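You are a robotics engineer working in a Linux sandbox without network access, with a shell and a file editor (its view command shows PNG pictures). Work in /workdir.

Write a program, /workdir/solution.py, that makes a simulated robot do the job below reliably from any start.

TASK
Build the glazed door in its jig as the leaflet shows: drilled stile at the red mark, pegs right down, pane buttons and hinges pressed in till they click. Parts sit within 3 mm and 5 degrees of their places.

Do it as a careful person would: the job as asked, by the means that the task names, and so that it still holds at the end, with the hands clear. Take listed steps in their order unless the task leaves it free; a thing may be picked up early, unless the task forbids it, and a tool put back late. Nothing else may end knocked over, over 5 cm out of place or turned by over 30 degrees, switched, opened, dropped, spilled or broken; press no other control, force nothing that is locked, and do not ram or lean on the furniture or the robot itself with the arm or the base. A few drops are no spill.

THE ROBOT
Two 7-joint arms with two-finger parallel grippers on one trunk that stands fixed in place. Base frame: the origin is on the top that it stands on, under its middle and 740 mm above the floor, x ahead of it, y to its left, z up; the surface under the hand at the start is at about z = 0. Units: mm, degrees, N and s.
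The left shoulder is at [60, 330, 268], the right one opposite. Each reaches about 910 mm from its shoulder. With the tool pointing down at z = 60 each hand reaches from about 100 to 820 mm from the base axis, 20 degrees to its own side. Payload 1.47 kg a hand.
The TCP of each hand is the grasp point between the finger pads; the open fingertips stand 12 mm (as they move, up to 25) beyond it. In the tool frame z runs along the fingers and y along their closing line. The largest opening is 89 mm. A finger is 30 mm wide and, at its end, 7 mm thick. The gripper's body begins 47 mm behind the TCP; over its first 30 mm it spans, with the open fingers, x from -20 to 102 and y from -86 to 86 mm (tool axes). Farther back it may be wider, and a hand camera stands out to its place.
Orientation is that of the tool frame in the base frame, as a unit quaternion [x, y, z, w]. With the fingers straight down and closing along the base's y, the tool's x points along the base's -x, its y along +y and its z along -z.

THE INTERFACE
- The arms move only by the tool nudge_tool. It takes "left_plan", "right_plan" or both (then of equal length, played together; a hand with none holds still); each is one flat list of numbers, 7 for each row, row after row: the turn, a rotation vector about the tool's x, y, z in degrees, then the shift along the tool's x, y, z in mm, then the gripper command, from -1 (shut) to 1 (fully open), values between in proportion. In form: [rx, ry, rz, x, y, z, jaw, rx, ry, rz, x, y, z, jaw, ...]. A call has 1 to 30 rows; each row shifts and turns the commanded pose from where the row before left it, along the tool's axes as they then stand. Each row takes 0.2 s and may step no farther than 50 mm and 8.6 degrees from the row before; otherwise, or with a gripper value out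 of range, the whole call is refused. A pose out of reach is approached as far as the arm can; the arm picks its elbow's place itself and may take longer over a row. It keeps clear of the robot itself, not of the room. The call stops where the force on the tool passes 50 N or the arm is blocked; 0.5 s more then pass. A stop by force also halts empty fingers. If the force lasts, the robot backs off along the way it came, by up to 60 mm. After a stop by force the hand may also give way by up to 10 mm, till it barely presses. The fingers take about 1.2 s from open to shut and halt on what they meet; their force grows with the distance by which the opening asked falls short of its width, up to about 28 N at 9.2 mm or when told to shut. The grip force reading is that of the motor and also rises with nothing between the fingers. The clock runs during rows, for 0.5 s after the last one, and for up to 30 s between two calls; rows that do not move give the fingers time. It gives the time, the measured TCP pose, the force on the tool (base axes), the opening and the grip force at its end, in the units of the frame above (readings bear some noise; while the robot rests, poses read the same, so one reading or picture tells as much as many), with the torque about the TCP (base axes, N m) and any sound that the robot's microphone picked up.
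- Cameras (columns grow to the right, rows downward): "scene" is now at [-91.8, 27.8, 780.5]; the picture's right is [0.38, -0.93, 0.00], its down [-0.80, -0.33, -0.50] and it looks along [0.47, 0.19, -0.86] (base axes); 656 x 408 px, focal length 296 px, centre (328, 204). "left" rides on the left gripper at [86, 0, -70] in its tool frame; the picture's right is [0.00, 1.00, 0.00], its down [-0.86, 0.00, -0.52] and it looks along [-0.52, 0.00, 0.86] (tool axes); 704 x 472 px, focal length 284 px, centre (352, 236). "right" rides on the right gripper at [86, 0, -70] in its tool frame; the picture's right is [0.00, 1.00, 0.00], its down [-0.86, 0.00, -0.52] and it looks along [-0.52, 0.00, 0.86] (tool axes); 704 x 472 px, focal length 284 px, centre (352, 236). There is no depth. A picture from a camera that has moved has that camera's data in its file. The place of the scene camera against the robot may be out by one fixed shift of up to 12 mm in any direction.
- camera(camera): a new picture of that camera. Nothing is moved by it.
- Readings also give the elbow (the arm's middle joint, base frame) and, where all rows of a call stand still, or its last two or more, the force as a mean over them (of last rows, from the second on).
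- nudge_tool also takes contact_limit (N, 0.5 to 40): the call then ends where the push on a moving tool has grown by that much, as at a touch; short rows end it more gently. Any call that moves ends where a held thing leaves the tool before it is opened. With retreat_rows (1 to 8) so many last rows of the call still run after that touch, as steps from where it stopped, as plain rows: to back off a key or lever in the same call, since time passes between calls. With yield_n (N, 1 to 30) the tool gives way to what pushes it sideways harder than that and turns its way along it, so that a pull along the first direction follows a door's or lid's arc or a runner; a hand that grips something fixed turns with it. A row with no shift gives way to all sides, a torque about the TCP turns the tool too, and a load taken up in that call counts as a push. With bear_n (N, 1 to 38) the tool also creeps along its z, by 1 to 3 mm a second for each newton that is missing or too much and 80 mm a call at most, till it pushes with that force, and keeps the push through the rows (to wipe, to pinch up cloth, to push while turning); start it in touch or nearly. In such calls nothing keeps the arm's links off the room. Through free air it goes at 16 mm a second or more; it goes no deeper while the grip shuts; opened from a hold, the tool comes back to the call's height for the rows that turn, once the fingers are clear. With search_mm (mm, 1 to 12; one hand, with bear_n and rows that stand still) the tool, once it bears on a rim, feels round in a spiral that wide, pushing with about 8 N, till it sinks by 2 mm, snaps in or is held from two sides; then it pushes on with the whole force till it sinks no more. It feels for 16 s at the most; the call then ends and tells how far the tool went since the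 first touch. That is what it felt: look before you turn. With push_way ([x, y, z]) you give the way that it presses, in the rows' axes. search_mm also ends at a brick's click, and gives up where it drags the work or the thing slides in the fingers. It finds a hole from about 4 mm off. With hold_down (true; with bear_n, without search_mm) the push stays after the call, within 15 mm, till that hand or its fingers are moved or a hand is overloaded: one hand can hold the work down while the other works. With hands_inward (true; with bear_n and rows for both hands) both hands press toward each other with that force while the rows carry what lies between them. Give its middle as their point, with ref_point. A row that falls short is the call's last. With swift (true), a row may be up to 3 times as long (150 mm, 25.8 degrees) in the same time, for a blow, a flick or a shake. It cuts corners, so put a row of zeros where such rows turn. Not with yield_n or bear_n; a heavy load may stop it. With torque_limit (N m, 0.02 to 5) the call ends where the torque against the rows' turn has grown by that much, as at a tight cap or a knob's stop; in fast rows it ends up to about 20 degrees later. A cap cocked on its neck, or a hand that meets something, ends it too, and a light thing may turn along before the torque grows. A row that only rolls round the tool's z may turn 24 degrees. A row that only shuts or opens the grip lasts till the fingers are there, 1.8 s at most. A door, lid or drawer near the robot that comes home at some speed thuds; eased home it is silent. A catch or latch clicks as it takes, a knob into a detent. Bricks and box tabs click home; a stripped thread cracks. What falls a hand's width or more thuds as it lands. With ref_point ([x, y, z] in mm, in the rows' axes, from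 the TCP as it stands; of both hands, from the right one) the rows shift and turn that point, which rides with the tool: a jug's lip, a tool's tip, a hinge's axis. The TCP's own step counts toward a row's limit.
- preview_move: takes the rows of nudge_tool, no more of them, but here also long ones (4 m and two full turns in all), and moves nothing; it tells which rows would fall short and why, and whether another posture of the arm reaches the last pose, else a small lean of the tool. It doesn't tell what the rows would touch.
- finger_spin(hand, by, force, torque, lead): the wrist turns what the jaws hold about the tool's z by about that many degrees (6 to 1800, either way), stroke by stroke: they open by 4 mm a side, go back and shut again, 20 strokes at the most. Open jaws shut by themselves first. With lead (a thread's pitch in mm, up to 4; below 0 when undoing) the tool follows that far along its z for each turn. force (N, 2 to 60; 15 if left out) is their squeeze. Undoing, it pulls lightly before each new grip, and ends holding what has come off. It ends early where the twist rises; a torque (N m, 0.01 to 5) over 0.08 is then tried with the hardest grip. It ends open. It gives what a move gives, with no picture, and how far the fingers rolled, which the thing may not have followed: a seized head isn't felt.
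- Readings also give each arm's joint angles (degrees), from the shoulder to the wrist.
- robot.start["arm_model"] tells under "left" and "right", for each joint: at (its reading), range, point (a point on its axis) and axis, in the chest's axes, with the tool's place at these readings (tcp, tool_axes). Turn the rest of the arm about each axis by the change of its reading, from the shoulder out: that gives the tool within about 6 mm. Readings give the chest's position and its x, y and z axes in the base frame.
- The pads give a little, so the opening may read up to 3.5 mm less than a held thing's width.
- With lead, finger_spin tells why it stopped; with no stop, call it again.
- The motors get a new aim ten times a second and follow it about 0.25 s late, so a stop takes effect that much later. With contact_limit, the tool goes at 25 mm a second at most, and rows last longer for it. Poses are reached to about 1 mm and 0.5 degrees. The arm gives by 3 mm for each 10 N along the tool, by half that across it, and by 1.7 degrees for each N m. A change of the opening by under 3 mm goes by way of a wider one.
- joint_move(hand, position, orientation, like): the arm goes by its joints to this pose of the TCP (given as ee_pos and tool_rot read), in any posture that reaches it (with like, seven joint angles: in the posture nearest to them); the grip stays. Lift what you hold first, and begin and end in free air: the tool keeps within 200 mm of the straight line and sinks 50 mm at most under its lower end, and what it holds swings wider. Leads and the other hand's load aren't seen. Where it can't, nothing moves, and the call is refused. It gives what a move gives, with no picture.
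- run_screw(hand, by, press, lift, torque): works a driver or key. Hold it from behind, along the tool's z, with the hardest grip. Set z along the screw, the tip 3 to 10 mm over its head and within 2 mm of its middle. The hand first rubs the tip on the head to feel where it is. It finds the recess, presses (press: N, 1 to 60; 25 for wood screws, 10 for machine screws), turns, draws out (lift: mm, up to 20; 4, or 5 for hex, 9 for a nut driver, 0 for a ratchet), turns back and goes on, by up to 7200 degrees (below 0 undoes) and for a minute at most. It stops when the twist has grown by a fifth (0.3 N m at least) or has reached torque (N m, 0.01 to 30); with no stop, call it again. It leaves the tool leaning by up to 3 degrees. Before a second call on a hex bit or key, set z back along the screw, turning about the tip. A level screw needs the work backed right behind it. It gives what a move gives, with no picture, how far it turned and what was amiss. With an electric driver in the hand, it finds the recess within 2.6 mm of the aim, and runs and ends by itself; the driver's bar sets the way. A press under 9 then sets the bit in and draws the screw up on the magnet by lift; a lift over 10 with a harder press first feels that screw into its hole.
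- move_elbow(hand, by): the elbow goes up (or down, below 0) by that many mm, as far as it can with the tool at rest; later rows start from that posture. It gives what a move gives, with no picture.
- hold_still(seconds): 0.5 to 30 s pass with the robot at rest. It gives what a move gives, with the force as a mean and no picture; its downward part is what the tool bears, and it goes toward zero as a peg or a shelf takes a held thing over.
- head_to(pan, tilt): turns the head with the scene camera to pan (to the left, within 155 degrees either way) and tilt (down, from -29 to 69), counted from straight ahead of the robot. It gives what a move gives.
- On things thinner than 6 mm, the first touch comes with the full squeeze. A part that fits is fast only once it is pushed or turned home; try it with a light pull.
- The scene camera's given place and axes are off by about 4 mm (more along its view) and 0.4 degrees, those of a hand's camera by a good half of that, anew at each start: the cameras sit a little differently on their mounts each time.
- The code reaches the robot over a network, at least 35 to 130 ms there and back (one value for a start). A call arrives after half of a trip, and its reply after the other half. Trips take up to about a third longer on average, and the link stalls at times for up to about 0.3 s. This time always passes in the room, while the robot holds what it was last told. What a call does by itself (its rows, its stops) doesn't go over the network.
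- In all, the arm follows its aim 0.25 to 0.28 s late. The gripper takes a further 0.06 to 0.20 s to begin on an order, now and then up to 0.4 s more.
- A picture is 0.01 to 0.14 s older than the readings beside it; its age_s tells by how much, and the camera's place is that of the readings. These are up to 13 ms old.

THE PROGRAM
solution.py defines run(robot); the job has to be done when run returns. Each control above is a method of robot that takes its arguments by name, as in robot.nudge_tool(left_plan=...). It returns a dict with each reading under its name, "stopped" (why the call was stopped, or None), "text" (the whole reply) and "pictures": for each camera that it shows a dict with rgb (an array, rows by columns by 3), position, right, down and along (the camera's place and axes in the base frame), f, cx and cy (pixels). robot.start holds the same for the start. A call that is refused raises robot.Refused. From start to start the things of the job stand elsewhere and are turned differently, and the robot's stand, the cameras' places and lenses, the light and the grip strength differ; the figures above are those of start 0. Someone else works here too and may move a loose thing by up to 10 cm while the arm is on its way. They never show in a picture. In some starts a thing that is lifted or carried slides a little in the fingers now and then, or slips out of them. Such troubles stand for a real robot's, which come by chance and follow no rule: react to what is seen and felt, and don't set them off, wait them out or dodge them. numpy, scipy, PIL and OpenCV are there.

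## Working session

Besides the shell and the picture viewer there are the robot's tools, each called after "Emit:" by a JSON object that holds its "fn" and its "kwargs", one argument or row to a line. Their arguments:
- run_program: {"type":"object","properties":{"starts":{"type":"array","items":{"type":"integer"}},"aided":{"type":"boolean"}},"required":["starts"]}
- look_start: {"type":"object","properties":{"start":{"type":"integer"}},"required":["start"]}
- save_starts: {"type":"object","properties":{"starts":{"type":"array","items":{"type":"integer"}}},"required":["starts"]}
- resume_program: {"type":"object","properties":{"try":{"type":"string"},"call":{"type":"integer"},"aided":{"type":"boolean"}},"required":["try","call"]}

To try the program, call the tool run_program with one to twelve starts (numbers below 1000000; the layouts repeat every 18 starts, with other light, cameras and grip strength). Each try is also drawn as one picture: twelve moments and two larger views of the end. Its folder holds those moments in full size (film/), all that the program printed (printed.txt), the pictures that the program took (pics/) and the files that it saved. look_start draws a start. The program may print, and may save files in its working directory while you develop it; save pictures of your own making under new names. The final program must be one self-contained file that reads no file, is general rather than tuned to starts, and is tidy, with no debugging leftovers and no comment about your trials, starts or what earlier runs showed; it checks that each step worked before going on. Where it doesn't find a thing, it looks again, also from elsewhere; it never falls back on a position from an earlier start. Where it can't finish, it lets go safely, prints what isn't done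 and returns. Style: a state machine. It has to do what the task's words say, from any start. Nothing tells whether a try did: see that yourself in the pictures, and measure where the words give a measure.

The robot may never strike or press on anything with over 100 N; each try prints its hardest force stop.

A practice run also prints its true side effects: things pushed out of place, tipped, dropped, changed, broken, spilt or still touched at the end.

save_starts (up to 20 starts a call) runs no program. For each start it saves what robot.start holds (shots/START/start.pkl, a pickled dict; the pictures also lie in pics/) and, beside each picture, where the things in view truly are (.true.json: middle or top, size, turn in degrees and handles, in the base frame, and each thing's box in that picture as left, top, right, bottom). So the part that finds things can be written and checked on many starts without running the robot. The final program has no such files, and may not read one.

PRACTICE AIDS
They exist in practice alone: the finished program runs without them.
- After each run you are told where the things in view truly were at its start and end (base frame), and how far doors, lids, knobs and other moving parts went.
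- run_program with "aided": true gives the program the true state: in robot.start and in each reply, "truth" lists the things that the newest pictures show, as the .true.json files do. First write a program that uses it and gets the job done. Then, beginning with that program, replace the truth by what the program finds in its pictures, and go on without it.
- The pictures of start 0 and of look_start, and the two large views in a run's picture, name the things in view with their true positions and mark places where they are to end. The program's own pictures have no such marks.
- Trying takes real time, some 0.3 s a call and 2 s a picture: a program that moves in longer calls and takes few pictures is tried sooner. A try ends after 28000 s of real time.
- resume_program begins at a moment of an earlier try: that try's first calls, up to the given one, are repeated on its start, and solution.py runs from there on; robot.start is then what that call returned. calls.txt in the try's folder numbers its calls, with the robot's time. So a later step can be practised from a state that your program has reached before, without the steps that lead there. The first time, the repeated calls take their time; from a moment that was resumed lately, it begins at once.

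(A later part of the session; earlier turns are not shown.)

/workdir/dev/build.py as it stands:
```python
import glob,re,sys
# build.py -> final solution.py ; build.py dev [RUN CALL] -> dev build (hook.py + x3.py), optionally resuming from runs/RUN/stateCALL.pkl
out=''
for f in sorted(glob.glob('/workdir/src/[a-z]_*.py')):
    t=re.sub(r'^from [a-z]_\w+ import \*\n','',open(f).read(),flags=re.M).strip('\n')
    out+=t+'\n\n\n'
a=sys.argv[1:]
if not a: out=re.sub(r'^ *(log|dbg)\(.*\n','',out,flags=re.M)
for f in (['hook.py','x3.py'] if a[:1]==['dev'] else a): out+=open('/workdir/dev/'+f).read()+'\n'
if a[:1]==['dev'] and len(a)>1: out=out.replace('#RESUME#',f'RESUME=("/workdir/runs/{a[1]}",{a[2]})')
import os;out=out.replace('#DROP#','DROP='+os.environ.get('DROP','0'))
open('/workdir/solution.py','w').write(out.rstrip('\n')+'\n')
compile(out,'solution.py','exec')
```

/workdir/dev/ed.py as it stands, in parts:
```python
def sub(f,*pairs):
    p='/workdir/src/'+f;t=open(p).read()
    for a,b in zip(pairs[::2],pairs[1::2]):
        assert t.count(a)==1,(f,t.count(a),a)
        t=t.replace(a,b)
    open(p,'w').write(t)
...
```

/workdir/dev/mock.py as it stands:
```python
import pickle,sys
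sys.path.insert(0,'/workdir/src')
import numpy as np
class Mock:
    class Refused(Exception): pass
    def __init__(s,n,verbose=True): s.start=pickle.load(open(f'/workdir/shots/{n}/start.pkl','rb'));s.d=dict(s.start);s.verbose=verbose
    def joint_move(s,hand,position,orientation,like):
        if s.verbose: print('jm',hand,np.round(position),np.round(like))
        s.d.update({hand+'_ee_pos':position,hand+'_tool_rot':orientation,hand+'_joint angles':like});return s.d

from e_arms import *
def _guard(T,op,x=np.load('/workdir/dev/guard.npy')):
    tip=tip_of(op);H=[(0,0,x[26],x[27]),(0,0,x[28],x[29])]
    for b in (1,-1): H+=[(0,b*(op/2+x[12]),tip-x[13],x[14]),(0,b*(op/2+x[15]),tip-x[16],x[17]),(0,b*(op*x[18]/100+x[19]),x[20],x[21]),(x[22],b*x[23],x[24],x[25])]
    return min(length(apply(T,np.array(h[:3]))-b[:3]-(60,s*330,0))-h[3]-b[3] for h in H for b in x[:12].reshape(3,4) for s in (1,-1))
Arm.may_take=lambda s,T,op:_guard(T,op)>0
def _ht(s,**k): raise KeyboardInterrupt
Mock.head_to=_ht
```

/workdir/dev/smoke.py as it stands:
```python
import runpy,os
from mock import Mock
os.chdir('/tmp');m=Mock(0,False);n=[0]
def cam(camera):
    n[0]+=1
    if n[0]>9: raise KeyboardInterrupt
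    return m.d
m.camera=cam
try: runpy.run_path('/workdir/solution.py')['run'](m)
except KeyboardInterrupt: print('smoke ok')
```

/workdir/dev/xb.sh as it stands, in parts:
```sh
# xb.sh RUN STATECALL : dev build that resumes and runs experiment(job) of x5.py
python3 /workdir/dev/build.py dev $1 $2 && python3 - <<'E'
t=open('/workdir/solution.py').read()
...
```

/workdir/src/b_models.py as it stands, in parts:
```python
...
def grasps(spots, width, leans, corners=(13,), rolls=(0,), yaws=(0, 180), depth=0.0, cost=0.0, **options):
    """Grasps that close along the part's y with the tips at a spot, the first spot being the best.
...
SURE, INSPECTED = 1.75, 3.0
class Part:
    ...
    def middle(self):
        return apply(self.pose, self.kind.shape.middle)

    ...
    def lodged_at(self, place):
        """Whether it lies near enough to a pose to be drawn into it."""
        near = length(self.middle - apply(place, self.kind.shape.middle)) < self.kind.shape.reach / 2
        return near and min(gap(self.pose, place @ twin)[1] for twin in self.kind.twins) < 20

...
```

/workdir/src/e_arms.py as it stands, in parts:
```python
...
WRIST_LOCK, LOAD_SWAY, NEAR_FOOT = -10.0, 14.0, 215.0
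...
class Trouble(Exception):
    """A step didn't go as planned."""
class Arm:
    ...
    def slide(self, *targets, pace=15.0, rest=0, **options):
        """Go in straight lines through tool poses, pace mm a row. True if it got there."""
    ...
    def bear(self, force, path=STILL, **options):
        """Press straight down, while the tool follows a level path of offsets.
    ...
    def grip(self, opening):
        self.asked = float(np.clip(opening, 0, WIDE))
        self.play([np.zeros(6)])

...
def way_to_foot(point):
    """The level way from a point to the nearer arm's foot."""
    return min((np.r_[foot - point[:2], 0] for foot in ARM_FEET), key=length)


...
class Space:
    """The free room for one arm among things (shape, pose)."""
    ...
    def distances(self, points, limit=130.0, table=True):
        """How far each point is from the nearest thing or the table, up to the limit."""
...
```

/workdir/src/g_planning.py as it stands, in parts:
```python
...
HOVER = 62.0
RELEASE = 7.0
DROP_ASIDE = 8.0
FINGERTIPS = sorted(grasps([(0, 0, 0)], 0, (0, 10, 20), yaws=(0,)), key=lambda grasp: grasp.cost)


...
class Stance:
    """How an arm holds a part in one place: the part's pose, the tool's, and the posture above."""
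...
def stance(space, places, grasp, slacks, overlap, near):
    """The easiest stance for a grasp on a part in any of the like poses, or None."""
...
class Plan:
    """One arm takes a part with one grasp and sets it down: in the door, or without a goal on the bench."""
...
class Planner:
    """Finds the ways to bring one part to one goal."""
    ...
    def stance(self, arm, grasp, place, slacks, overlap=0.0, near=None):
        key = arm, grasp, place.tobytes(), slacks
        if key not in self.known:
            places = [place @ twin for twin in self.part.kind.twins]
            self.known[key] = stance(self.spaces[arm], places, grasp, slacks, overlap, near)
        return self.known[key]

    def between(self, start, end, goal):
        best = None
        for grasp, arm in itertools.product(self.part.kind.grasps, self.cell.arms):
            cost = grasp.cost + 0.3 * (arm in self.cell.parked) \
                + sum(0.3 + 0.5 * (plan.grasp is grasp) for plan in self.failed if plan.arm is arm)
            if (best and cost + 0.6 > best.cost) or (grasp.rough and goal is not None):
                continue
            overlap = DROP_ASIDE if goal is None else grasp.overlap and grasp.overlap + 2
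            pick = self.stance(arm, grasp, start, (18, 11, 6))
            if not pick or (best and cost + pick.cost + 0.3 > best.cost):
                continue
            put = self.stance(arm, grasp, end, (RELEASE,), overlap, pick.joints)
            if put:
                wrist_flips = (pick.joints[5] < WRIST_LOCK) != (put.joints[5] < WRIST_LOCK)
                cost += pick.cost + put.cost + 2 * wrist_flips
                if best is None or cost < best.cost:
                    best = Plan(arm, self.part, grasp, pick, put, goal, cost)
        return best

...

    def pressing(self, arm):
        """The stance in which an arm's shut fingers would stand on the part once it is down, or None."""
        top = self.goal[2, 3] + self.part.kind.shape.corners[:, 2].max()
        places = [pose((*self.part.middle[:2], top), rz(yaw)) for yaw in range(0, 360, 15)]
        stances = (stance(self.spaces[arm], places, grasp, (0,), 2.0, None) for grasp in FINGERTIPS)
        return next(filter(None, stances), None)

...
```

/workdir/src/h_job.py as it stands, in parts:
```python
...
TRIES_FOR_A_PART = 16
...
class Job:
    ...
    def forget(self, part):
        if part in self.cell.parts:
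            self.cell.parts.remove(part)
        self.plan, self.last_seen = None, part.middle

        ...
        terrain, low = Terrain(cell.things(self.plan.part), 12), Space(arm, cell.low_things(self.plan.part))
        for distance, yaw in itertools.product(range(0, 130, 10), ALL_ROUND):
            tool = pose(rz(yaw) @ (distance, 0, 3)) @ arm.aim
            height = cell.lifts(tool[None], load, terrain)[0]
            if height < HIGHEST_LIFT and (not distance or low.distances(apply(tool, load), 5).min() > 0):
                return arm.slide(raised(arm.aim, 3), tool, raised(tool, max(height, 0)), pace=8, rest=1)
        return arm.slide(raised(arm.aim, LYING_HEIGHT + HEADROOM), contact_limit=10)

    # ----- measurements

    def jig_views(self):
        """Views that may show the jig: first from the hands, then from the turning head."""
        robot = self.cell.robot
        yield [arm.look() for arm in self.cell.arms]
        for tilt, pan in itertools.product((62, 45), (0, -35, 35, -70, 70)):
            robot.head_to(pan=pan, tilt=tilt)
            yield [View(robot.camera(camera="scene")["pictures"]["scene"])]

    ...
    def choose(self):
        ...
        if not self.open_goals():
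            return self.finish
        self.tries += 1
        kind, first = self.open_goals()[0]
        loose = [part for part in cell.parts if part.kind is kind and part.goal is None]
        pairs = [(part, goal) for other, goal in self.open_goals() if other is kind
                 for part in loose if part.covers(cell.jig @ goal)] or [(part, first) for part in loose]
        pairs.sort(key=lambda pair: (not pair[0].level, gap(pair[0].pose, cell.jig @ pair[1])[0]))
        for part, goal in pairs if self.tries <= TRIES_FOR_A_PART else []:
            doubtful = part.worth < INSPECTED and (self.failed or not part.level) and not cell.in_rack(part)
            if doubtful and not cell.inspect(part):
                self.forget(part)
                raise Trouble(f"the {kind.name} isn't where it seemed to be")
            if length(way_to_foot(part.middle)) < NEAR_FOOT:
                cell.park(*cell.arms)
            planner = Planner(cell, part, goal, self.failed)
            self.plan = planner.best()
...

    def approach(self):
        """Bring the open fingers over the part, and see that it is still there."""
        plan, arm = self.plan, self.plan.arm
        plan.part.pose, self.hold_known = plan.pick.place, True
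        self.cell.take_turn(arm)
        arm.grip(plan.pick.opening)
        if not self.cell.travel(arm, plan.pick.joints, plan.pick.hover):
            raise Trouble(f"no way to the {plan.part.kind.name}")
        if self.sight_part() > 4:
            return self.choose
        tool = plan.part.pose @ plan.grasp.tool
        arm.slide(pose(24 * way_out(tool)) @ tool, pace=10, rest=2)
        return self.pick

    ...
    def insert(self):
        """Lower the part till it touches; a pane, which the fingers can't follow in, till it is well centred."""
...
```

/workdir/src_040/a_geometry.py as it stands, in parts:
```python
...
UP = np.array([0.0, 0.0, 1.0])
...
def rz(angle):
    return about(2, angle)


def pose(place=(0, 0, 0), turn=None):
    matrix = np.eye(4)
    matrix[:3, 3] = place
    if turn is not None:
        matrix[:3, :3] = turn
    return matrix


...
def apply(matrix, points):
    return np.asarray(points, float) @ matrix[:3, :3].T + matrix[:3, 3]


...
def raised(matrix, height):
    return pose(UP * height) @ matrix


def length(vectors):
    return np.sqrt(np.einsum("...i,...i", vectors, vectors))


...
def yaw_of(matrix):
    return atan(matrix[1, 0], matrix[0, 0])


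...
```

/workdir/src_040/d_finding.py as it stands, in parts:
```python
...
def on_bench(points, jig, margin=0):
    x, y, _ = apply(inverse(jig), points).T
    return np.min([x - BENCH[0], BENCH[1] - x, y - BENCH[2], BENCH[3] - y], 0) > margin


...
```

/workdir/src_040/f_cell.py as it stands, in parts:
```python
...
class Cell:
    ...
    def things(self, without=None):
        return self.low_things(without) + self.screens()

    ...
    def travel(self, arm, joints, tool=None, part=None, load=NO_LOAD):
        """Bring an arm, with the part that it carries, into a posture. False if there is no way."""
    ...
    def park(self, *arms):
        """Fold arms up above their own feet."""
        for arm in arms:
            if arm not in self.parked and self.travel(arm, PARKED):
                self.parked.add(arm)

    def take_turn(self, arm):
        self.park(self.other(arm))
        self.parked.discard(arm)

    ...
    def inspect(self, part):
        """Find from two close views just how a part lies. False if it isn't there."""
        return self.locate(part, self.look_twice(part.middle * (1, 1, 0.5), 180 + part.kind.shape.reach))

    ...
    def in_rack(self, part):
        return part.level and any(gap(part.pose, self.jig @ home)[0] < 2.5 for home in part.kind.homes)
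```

```bash
cd /workdir && cat > /tmp/e.py <<'E'
import sys; sys.path.insert(0,'/workdir/dev')
from ed import *
sub('b_models.py','''    return grasps([(x, 0, 1.2) for x in (0, 26, 41)], 54, (0, 8, 16, 28), overlap=3.8) \\
        + grasps([(x, 0, -2) for x in (0, 26, 46)], 54, (20, 35), cost=1, rough=True) \\
        + grasps([(44, 0, 2), (47, 0, 2.8)], 54, (0,), cost=2, rough=True)
''','''    return grasps([(x, 0, 0.5) for x in (0, 26, 41)], 54, (0, 8, 16, 28), overlap=4.5) \\
        + grasps([(x, 0, -2) for x in (0, 26, 46)], 54, (20, 35), cost=1, rough=True)
''')
sub('g_planning.py','''self.stance(arm, grasp, start, (18, 11, 6))''','''self.stance(arm, grasp, start, (18, 11, 6), min(grasp.overlap, 1.9))''',
'''DROP_ASIDE = 8.0
''','''DROP_ASIDE = 8.0
DRAW = 45.0
''')
between('g_planning.py','    def pressing(self',None,'''    def pressing(self, arm, height=None):
        """The stance in which an arm's shut fingers stand on the part, by default once it is down; or None."""
        height = height or self.goal[2, 3] + self.part.kind.shape.corners[:, 2].max()
        places = [pose((*self.part.middle[:2], height), rz(yaw)) for yaw in range(0, 360, 15)]
        stances = (stance(self.spaces[arm], places, grasp, (0,), 2.0, None) for grasp in FINGERTIPS)
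        return next(filter(None, stances), None)

    def drawing(self, place, goal, height=None):
        """The plan to draw the part into a pose under the fingertips, or None."""
        spots = [(self.pressing(arm, height), arm) for arm in self.cell.arms]
        plans = [Plan(arm, self.part, FINGERTIPS[0], spot, Stance(place, spot.tool), goal,
                      spot.cost + sum(plan.arm is arm for plan in self.failed)) for spot, arm in spots if spot]
        return min(plans, key=lambda plan: plan.cost, default=None)

    def drawing_in(self):
        """The plan for a part that has lodged at its goal, or None."""
        target = self.cell.jig @ self.goal
        return self.drawing(target, self.goal) if self.part.kind.press and self.part.lodged_at(target) else None

    def drawing_away(self):
        """The plan to draw the part toward free room, another way than before; or None."""
        part, cell = self.part, self.cell
        points, space = apply(part.pose, part.kind.shape.points), Space(None, cell.things(part))
        ways = rz(yaw_of(cell.jig) + np.arange(0, 360, 15)) @ (DRAW, 0, 0)
        tried = [apply(stance.place, part.kind.shape.middle) for plan in self.failed for stance in (plan.pick, plan.put)]

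        def merit(way):
            path = points + np.linspace(0.1, 1, 10)[:, None, None] * way + 1.5 * UP
            room = space.distances(path, 25, table=False).min(1)
            return room.mean() + 3 * room.min() - 100 * (not on_bench(path[-1], cell.jig).all()) \\
                - 8 * sum(length(part.middle + way - place) < DRAW / 2 for place in tried)

        top = points[length((points - part.middle)[:, :2]) < 12, 2].max()
        return None if cell.in_rack(part) else self.drawing(pose(max(ways, key=merit)) @ part.pose, None, top)
''')
between('h_job.py','''        for part, goal in pairs if self.tries''','    def approach(self):','''        means = (Planner.best, self.approach), (Planner.drawing_in, self.press), (Planner.drawing_away, self.draw_away)
        for (make_plan, state), (part, goal) in itertools.product(means, pairs):
            doubtful = part.worth < INSPECTED and (self.failed or not part.level) and not cell.in_rack(part)
            if doubtful and not cell.inspect(part):
                self.forget(part)
                raise Trouble(f"the {kind.name} isn't where it seemed to be")
            if length(way_to_foot(part.middle)) < NEAR_FOOT:
                cell.park(*cell.arms)
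            self.plan = make_plan(Planner(cell, part, goal, self.failed))
            if self.plan and self.tries <= TRIES_FOR_A_PART:
                self.seat = self.plan.put.place
                return state
        return self.give_up

    def draw_away(self):
        """The fingers can't grip the part where it lies: draw it toward free room under their tips."""
        plan = self.plan
        self.touch(plan.pick)
        plan.arm.bear(4, np.linspace(0, (plan.put.place - plan.part.pose)[:2, 3], 20))
        plan.part.pose = plan.put.place
        plan.arm.slide(raised(plan.arm.aim, HOVER), pace=8)
        return self.recover

''')
sub('h_job.py','''        self.cell.take_turn(arm)
        arm.grip(0)
        if not (spot and self.cell.travel(arm, spot.joints, spot.hover)):
            raise Trouble(f"no way to press the {part.kind.name}")
        arm.slide(raised(spot.tool, 22), pace=10)
        arm.slide(raised(spot.tool, -4), pace=4, contact_limit=3)
''','''        self.touch(spot)
''','''    # ----- measurements
''','''    def touch(self, spot):
        """Set the shut fingers down on the part."""
        arm = self.plan.arm
        self.cell.take_turn(arm)
        arm.grip(0)
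        if not (spot and self.cell.travel(arm, spot.joints, spot.hover)):
            raise Trouble(f"no way to press on the {self.plan.part.kind.name}")
        arm.slide(raised(spot.tool, 22), pace=10)
        arm.slide(raised(spot.tool, -4), pace=4, contact_limit=3)

    # ----- measurements
''')
E
python3 /tmp/e.py; python3 - <<'E'
import sys; sys.path.insert(0,'/workdir/dev')
from ed import *
sub('g_planning.py','''        tried = [apply(stance.place, part.kind.shape.middle) for plan in self.failed for stance in (plan.pick, plan.put)]
''','''        tried = [apply(end.place, part.kind.shape.middle) for plan in self.failed for end in (plan.pick, plan.put)]
''')
E
s=$(grep "STATE give_up" runs/042_start79/log.txt | head -1 | awk '{print $3}'); echo $s; ls runs/042_start79/state*.pkl | sort -V | tail -2; tail -2 runs/042_start79/calls.txt; head -2 runs/042_start79/calls.txt
```

```text
682
runs/042_start79/state663.pkl
runs/042_start79/state682.pkl
682 1084.5 s camera
683 1091.3 s joint_move
1 0.1 s camera
2 0.2 s camera
```

```bash
cd /workdir && wc -l src/*.py && ls runs | tail -8 && ls runs/042_start79 | grep state | tail -5 && python3 dev/build.py dev && OMP_NUM_THREADS=1 python3 dev/smoke.py 2>&1 | tail -5
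```

```text
   268 src/a_geometry.py
   291 src/b_models.py
   195 src/c_vision.py
   203 src/d_finding.py
   332 src/e_arms.py
   231 src/f_cell.py
   174 src/g_planning.py
   441 src/h_job.py
  2135 total
040_start89
040_start90
040_start91
040_start92
040_start93
041_start92
042_start79
tmp
state594.pkl
state613.pkl
state638.pkl
state663.pkl
state682.pkl
smoke ok
```

```bash
cd /workdir && cat src/h_job.py
```

```text
from g_planning import *
# --------------------------------------------------------------------------- the job

STEADY_HOLD = (1, 0.3, 0.5, 0.3, 0.8, 0.3)
UPRIGHT_HOLD = (0.3, 0.3, 0.7, 0, 0, 0)
SLIPPED_HOLD = (6, 0.3, 5, 0.3, 10, 0.3)
MOST_TURN_IN_HAND = 25.0
DOWN_WITHIN = 1.3
PARTED = 60.0
TRIES_FOR_A_PART = 16
TRIES_WITH_ONE_GRIP = 3


def wiggle(size, yaw):
    """A level path that goes to and fro along the door's sides and its diagonals."""
    spokes = [(1, 0), (0, 1), (0.8, 0.8), (0.8, -0.8)]
    path = [np.multiply(spoke, part) for spoke in spokes for part in (1, 1, 0, -1, -1, 0)] + [(0, 0)] * 4
    return size * np.array(path) @ rz(yaw)[:2, :2].T


class Job:
    """The state machine: each state is a method that returns the next one."""

    def __init__(self, robot):
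        self.cell = Cell(robot)
        self.plan, self.gripped, self.held, self.hold_known, self.seat = None, None, None, True, None
        self.failed, self.tries, self.misses, self.clicks = [], 0, 0, 0
        self.last_seen, self.missed_at = None, []

    def work(self, state):
        while state:
            try:
                state = state()
            except (Trouble, self.cell.robot.Refused) as trouble:
                print(f"{state.__name__}: {trouble}")
                self.tries += 1
                if state in (self.give_up, self.finish):
                    return
                state = self.recover if self.tries < TRIES_FOR_A_PART else self.give_up

    def open_goals(self):
        filled = [id(part.goal) for part in self.cell.parts]
        return [(kind, goal) for kind in STEPS for goal in kind.goals if id(goal) not in filled]

    def forget(self, part):
        if part in self.cell.parts:
            self.cell.parts.remove(part)
        self.plan, self.last_seen = None, part.middle

    def load(self):
        """Points on the held part and the fingers, in the tool frame."""
        return np.vstack([apply(self.held, self.plan.part.kind.shape.points[::3]),
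                          finger_points(self.plan.arm.opening)])

    def lift(self):
        """Raise the held part just clear of everything, first drawing it away from anything tall."""
        arm, cell, load = self.plan.arm, self.cell, self.load()
        terrain, low = Terrain(cell.things(self.plan.part), 12), Space(arm, cell.low_things(self.plan.part))
        for distance, yaw in itertools.product(range(0, 130, 10), ALL_ROUND):
            tool = pose(rz(yaw) @ (distance, 0, 3)) @ arm.aim
            height = cell.lifts(tool[None], load, terrain)[0]
            if height < HIGHEST_LIFT and (not distance or low.distances(apply(tool, load), 5).min() > 0):
                return arm.slide(raised(arm.aim, 3), tool, raised(tool, max(height, 0)), pace=8, rest=1)
        return arm.slide(raised(arm.aim, LYING_HEIGHT + HEADROOM), contact_limit=10)

    def touch(self, spot):
        """Set the shut fingers down on the part."""
        arm = self.plan.arm
        self.cell.take_turn(arm)
        arm.grip(0)
        if not (spot and self.cell.travel(arm, spot.joints, spot.hover)):
            raise Trouble(f"no way to press on the {self.plan.part.kind.name}")
        arm.slide(raised(spot.tool, 22), pace=10)
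        arm.slide(raised(spot.tool, -4), pace=4, contact_limit=3)

    # ----- measurements

    def jig_views(self):
        """Views that may show the jig: first from the hands, then from the turning head."""
        robot = self.cell.robot
        yield [arm.look() for arm in self.cell.arms]
        for tilt, pan in itertools.product((62, 45), (0, -35, 35, -70, 70)):
            robot.head_to(pan=pan, tilt=tilt)
            yield [View(robot.camera(camera="scene")["pictures"]["scene"])]

    def sight_part(self):
        """Look at the part that is about to be picked up; gives how far it is from where it was.

        A part that was missed here before, and then found to lie just the same, only shows badly from here.
        """
        part, search = self.plan.part, self.cell.search(self.plan.arm)
        evidence = search.evidence(part.kind, [other for other in self.cell.parts if other is not part])
        yaws = (0, 180) if part.level and len(part.kind.twins) == 1 else (0,)
        guesses = [pose(part.pose[:3, 0] * (shift, shift, 0)) @ part.pose @ pose(turn=rz(yaw))
                   for shift in (0, -4, 4) for yaw in yaws]
        sightings = [search.judge(part.kind, guess, evidence, 0.3, 0.45) for guess in guesses]
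        seen = max(filter(None, sightings), key=lambda sighting: sighting.worth, default=None)
        if seen is None and any(length(part.middle - place) < 2 for place in self.missed_at):
            return 0.0
        if seen is None:
            dbg(search.view, [part])
            self.missed_at.append(part.middle)
            raise Trouble(f"the {part.kind.name} isn't where it was")
        log('sight', P(inverse(part.pose) @ seen.pose), round(float(seen.worth), 2))
        part.pose = pose(seen.pose[:3, 3], part.pose[:3, :3]) if part.kind.round and part.level else seen.pose
        dbg(search.view, [part])
        return max(gap(part.pose, self.plan.pick.place))

    def sight_held(self):
        """Look at how the part sits in the fingers; gives the view.

        The camera sees little of a round part's tilt, so that is only doubted after it has been pushed.
        """
        plan, arm, kind = self.plan, self.plan.arm, self.plan.part.kind
        if not (arm.holds and abs(arm.opening - plan.grasp.width) < 4.5):
            raise Trouble(f"the {plan.part.kind.name} isn't in the fingers as it should be")
        view = arm.look()

        def fit_near(x, z, tilt, freedom, spreads):
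            guess = moved(pose(pads), np.array([x, 0, z, 0, tilt, 0])) @ pose(-pads) @ self.gripped
            return Fit(kind.shape, guess, views, freedom, spreads, floor=-np.inf)

        views, pads, axis = [view.from_tool()], UP * (tip_of(arm.opening) - 8), -self.gripped[::2, 2]
        if kind.round:
            fit = fit_near(0, 0, 0, UPRIGHT_HOLD, (2, 1))
            slipped = best_fit(fit_near(*(axis * slide), tilt, UPRIGHT_HOLD, (2, 1)) for slide in np.arange(-3, 8, 1.5)
                               for tilt in (range(-24, 25, 3) if self.misses else [0]))
        else:
            fit = best_fit(fit_near(x, 0, 0, STEADY_HOLD, (3, 2, 1)) for x in (0, -1.3, 1.3))
            guesses = [(x, *rest) for x in (0, -4, 4, -9, 9) for rest in ((0, 0), (5, 0), (0, -12), (0, 12))]
            if fit.score < 0.4:
                guesses += itertools.product((0, -8, 8), (0, 8), (25, -25, 40, -40, 55, -55, 70, -70))
            slipped = max((fit_near(*guess, SLIPPED_HOLD, (6, 3, 2, 1)) for guess in guesses),
                          key=lambda other: other.score * np.sqrt(other.share))
        if slipped.score > fit.score + 0.08:
            log('SLID', P(slipped.pose @ inverse(self.gripped)), '%.2f %.2f' % (fit.score, slipped.score))
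            fit, self.gripped = slipped, slipped.pose
        log('held', P(fit.pose @ plan.grasp.tool), '%.2f %.2f' % (fit.score, slipped.score))
        self.hold_known = kind.round or fit.score > (0.28 if kind is HINGES else 0.4)
        if not self.hold_known:
            raise Trouble(f"can't make out the {kind.name} in the fingers")
        self.held, plan.part.pose = fit.pose, view.tool @ fit.pose
        dbg(view, [plan.part])
        if gap(inverse(self.held), plan.grasp.tool)[1] > MOST_TURN_IN_HAND:
            raise Trouble(f"the {kind.name} has turned in the fingers")
        return view

    def seat_of(self, view):
        """Where the held part has to go, allowing for how the parts that take it really lie."""
        plan, cell = self.plan, self.cell
        hosts = [part for part in cell.parts if part.goal is not None and part.kind.tone == "wood"]
        if plan.goal is None or not len(plan.part.kind.anchors):
            return plan.put.place
        anchors, shifts = apply(plan.put.place, plan.part.kind.anchors), []
        for anchor in anchors:
            host = min(hosts, key=lambda part: part.kind.shape.distance(apply(inverse(part.pose), [anchor]))[0])
            fit = Fit(host.kind.shape, host.nominal, [view], (1, 1, 0, 0, 0, 0.3), (3, 2, 1), cell.things(host),
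                      FACE - 10)
            shifts.append(apply(fit.pose @ inverse(host.nominal), anchor) - anchor)
        log('   host', *[s[:2].round(1) for s in shifts])
        arms = (anchors - anchors.mean(0)) * (1, 1, 0)
        turn = np.degrees(np.cross(arms, shifts)[:, 2].sum() / ((arms ** 2).sum() + 4000))
        return moved(plan.put.place, np.r_[np.clip(np.mean(shifts, 0)[:2], -1, 1), 0, 0, 0, turn])

    def sight_seat(self):
        """Look at the held part and its place; gives the tool's pose with the part down."""
        self.seat = self.seat_of(self.sight_held())
        return self.tool_when_down()

    def tool_when_down(self):
        return raised(self.seat @ inverse(self.held), self.shortfall())

    def shortfall(self):
        """How far the held part is above its place when the fingertips meet the door or the jig."""
        tips = apply(self.seat @ inverse(self.held), finger_points(self.plan.arm.opening))[:, 2].min()
        return 0.0 if self.plan.goal is None else max(self.plan.grasp.overlap, BED - tips)

    def entry_height(self):
        """How far above its place the held part is clear of everything."""
        plan = self.plan
        space, points = self.cell.space(plan.arm, plan.part), apply(plan.put.place, plan.part.kind.shape.points)
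        return 2 + next((up for up in range(4, 50) if space.distances(points + up * UP, 5).min() > 3), 50)

    # ----- states

    def set_up(self):
        """Find the jig, gauge both hand cameras on it, and look over the bench."""
        cell = self.cell
        jig = next(filter(None, (best_fit(map(find_jig, views)) for views in self.jig_views())), None)
        if jig is None:
            return self.give_up
        cell.jig = raised(jig.pose, -jig.pose[2, 3])
        near, far = sorted(cell.arms, key=lambda arm: length(arm.shoulder - cell.jig[:3, 3]))
        cell.calibrate(near, True)
        cell.calibrate(far, False)
        self.last_seen = apply(cell.jig, (100, 0, 0))
        cell.survey(self.last_seen, 380, [BUTTONS])
        return self.find_parts

    def find_parts(self):
        """Look for whatever is missing, however it may lie."""
        for distance in (300, 380, 240):
            self.cell.survey(self.last_seen, distance, STEPS)
        return self.choose

    def choose(self):
        """Take the next goal in the leaflet's order, a part for it, and a way to bring it there.

        A part that has come to lie over a goal goes first.
        """
        cell, self.plan, self.held, self.misses = self.cell, None, None, 0
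        if not self.open_goals():
            return self.finish
        self.tries += 1
        kind, first = self.open_goals()[0]
        loose = [part for part in cell.parts if part.kind is kind and part.goal is None]
        pairs = [(part, goal) for other, goal in self.open_goals() if other is kind
                 for part in loose if part.covers(cell.jig @ goal)] or [(part, first) for part in loose]
        pairs.sort(key=lambda pair: (not pair[0].level, gap(pair[0].pose, cell.jig @ pair[1])[0]))
        means = (Planner.best, self.approach), (Planner.drawing_in, self.press), (Planner.drawing_away, self.draw_away)
        for (make_plan, state), (part, goal) in itertools.product(means, pairs):
            doubtful = part.worth < INSPECTED and (self.failed or not part.level) and not cell.in_rack(part)
            if doubtful and not cell.inspect(part):
                self.forget(part)
                raise Trouble(f"the {kind.name} isn't where it seemed to be")
            if length(way_to_foot(part.middle)) < NEAR_FOOT:
                cell.park(*cell.arms)
            self.plan = make_plan(Planner(cell, part, goal, self.failed))
            if self.plan and self.tries <= TRIES_FOR_A_PART:
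                self.seat = self.plan.put.place
                return state
        return self.give_up

    def draw_away(self):
        """The fingers can't grip the part where it lies: draw it toward free room under their tips."""
        plan = self.plan
        self.touch(plan.pick)
        plan.arm.bear(4, np.linspace(0, (plan.put.place - plan.part.pose)[:2, 3], 20))
        plan.part.pose = plan.put.place
        plan.arm.slide(raised(plan.arm.aim, HOVER), pace=8)
        return self.recover

    def approach(self):
        """Bring the open fingers over the part, and see that it is still there."""
        plan, arm = self.plan, self.plan.arm
        plan.part.pose, self.hold_known = plan.pick.place, True
        self.cell.take_turn(arm)
        arm.grip(plan.pick.opening)
        if not self.cell.travel(arm, plan.pick.joints, plan.pick.hover):
            raise Trouble(f"no way to the {plan.part.kind.name}")
        if self.sight_part() > 4:
            return self.choose
        tool = plan.part.pose @ plan.grasp.tool
        arm.slide(pose(24 * way_out(tool)) @ tool, pace=10, rest=2)
        return self.pick

    def pick(self):
        """Grip the part and lift it."""
        plan, arm = self.plan, self.plan.arm
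        self.sight_part()
        tool = plan.part.pose @ plan.grasp.tool
        if not arm.slide(raised(tool, -0.7), pace=5, contact_limit=5) and gap(arm.pose, tool)[0] > 2.5:
            arm.refused += [] if arm.stopped else [tool]
            raise Trouble(f"the fingers don't get down beside the {plan.part.kind.name}")
        arm.grip(plan.grasp.width - 10)
        self.held = self.gripped = pose(apply(inverse(arm.pose), tool[:3, 3]) * (1, 0, 1)) @ inverse(plan.grasp.tool)
        self.lift()
        return self.carry

    def carry(self):
        """Bring the part over its place."""
        plan, arm, cell = self.plan, self.plan.arm, self.cell
        self.sight_held()
        load, terrain = self.load(), Terrain(cell.things(plan.part), 12)
        if not cell.glide(arm, plan.put.place @ inverse(self.held), load, terrain):
            log('NOGLIDE')
            arm.slide(raised(arm.aim, 30))
            if not cell.travel(arm, plan.put.joints, plan.put.hover, plan.part, load[::3]):
                raise Trouble(f"no way to carry the {plan.part.kind.name}")
        return self.line_up

    def line_up(self):
        """Lower the part to just above its place."""
        self.plan.arm.slide(raised(self.sight_seat(), self.entry_height()), pace=8, rest=2)
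        return self.insert

    def insert(self):
        """Lower the part till it touches; a pane, which the fingers can't follow in, till it is well centred."""
        plan, arm = self.plan, self.plan.arm
        tool, self.clicks = self.sight_seat(), arm.clicks
        for shift in range(4 if plan.part.kind is PANES else 1):
            if shift:
                arm.slide(raised(arm.aim, 3 + shift))
            arm.slide(raised(tool, arm.aim[2, 3] - tool[2, 3]), raised(tool, -4), pace=2.5, contact_limit=3)
            log('short', arm.pose[:3, 3] - tool[:3, 3])
            if length((arm.pose - tool)[:2, 3]) < 0.8:
                break
        return self.let_go if plan.goal is None or plan.part.kind is PANES else self.push_home

    def push_home(self):
        """Feel the part into its place, and push it down or till it clicks."""
        plan, arm, kind = self.plan, self.plan.arm, self.plan.part.kind
        tool, clicks, yaw = self.tool_when_down(), self.clicks, yaw_of(self.seat)
        feeling = [dict(force=max(kind.snap, 10), search_mm=2 + self.misses), dict(force=4, path=wiggle(2, yaw))]
        for way in 2 * (feeling if kind.round or kind.snap else feeling[::-1]):
            if arm.holds and arm.clicks == clicks and arm.pose[2, 3] - tool[2, 3] > DOWN_WITHIN:
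                arm.bear(**way)
                log('short' + 'SW'['path' in way], arm.pose[:3, 3] - tool[:3, 3])
        for force in (kind.snap, 1.4 * kind.snap):
            if force and arm.holds and arm.clicks == clicks and -2 < (arm.pose - tool)[2, 3] / DOWN_WITHIN < 3:
                arm.bear(force)
                log('shortP', arm.pose[:3, 3] - tool[:3, 3])
        if kind.snap:
            return self.let_go if arm.clicks > clicks else self.lift_again
        self.sight_held()
        proud = apply(inverse(self.seat) @ plan.part.pose, kind.shape.corners)[:, 2] - kind.shape.corners[:, 2]
        log('proud %.1f' % proud.max())
        down = arm.pose[2, 3] - tool[2, 3] < 2 * DOWN_WITHIN and (kind.press or proud.max() < 3.5 + self.shortfall())
        return self.let_go if down else self.lift_again

    def lift_again(self):
        """The part hasn't gone home: lift it for another try."""
        self.misses += 1
        if self.misses == TRIES_WITH_ONE_GRIP:
            raise Trouble(f"the {self.plan.part.kind.name} doesn't go into its place")
        self.lift()
        return self.line_up

    def let_go(self):
        plan, arm = self.plan, self.plan.arm
        arm.grip(plan.put.opening)
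        self.held, plan.part.pose = None, self.seat
        arm.slide(pose(HOVER * way_out(arm.aim)) @ arm.aim, pace=12, rest=1)
        if plan.goal is None:
            return self.look_again
        return self.press if plan.part.kind.press else self.check

    def press(self):
        """Press on the part with shut fingers, drawing it in if it lies astray, and feel that it is right down."""
        arm, part, yaw = self.plan.arm, self.plan.part, yaw_of(self.seat)
        astray = (part.middle - apply(self.seat, part.kind.shape.middle)) * (1, 1, 0)
        spot = Planner(self.cell, part, self.plan.goal, []).pressing(arm)
        self.touch(spot)
        homeward = np.linspace(0, -astray - 2.5 * unit(astray), 6 + int(length(astray)))[:, :2]
        for path in (homeward, wiggle(2, yaw), wiggle(3.5, yaw))[:1 + self.misses]:
            log('top', arm.pose[2, 3] - spot.tool[2, 3])
            arm.bear(part.kind.press, path)
            proud = arm.pose[2, 3] - spot.tool[2, 3]
            if proud < DOWN_WITHIN:
                break
        log('top', proud)
        arm.slide(raised(arm.aim, 5), spot.hover, pace=12)
        arm.grip(PARTED)
        return self.check if abs(proud) < 1.5 * DOWN_WITHIN else self.find_lodged

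    def find_lodged(self):
        """The part isn't right down: see whether it has only lodged on the edge of its place."""
        part = self.plan.part
        self.misses += 1
        if self.misses <= TRIES_WITH_ONE_GRIP and self.cell.inspect(part) and part.lodged_at(self.seat):
            return self.press
        raise Trouble(f"the {part.kind.name} isn't right down")

    def check(self):
        """See that the part sits in its place, if need be from elsewhere. One that has clicked is fast anyway."""
        plan, part, kind, cell = self.plan, self.plan.part, self.plan.part.kind, self.cell
        for again in (False, True):
            views = [search.view for search in cell.look_twice(part.middle, 220)] if again else [plan.arm.look()]
            fit, *proud = (Fit(kind.shape, raised(self.seat, height), views, FLAT, (3, 2, 1), cell.things(part), BED + 1)
                           for height in (0, 3, 6))
            log('heights', *['%.2f' % other.score for other in (fit, *proud)])
            if fit.score > max(0.35, best_fit(proud).score - 0.08) and gap(fit.pose, plan.put.place)[0] < 2.8:
                break
            log('RECHECK', P(inverse(plan.put.place) @ fit.pose), '%.2f %.2f' % (fit.score, fit.share))
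            if again and not kind.snap:
                raise Trouble(f"the {kind.name} doesn't sit in its place")
        log('PLACED', part.kind.name, P(inverse(plan.put.place) @ fit.pose), '%.2f %.2f' % (fit.score, fit.share))
        part.pose, part.goal, part.nominal = fit.pose, plan.goal, plan.put.place
        self.failed, self.missed_at, self.tries = [], [], 0
        for arm in cell.arms:
            arm.refused.clear()
        return self.choose

    def recover(self):
        """After a setback: set down what is held, or back off and look for the part anew."""
        plan = self.plan
        if plan is None:
            return self.set_up if self.last_seen is None else self.find_parts
        arm = plan.arm
        self.failed.append(plan)
        if self.held is None or not arm.holds:
            return self.back_off
        plan.part.pose, grasp = arm.pose @ self.held, Grasp(inverse(self.held), arm.opening)
        self.lift()
        put = self.hold_known and Planner(self.cell, plan.part, None, []).put_aside(arm, grasp)
        if not put:
            return self.put_back
        self.plan = Plan(arm, plan.part, grasp, plan.pick, put, None, 0)
        return self.carry

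    def put_back(self):
        """Take the part back to where it was picked up, if the arm can, and lower it till it touches."""
        plan, arm = self.plan, self.plan.arm
        self.cell.glide(arm, plan.pick.tool, self.load(), Terrain(self.cell.things(plan.part), 12))
        arm.sink()
        return self.back_off

    def back_off(self):
        """Open the fingers and raise the hand."""
        plan, arm = self.plan, self.plan.arm
        if self.held is not None:
            plan.part.pose, self.held = arm.pose @ self.held, None
        arm.grip(max(arm.opening + RELEASE * arm.holds, plan.grasp.width + RELEASE))
        arm.slide(raised(arm.aim, max(105 - arm.aim[2, 3], 10)), pace=8, rest=1)
        return self.look_again

    def look_again(self):
        """Look closely at where the part was last, and farther afield if it isn't there."""
        part, self.plan = self.plan.part, None
        if self.cell.in_rack(part) or not self.cell.inspect(part):
            self.forget(part)
        return self.find_parts

    def give_up(self):
        """Set down whatever is held, and tell what is left."""
        print("Not done:", ", ".join(kind.name for kind, _ in self.open_goals()))
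        for arm in self.cell.arms:
            if arm.holds:
                arm.sink()
                arm.grip(arm.opening + RELEASE)
                arm.slide(raised(arm.aim, HOVER))
        return self.finish if self.cell.jig is not None else None

    def finish(self):
        """Take both hands clear."""
        self.cell.park(*self.cell.arms)


def run(robot):
    job = Job(robot)
    job.work(job.set_up)
```

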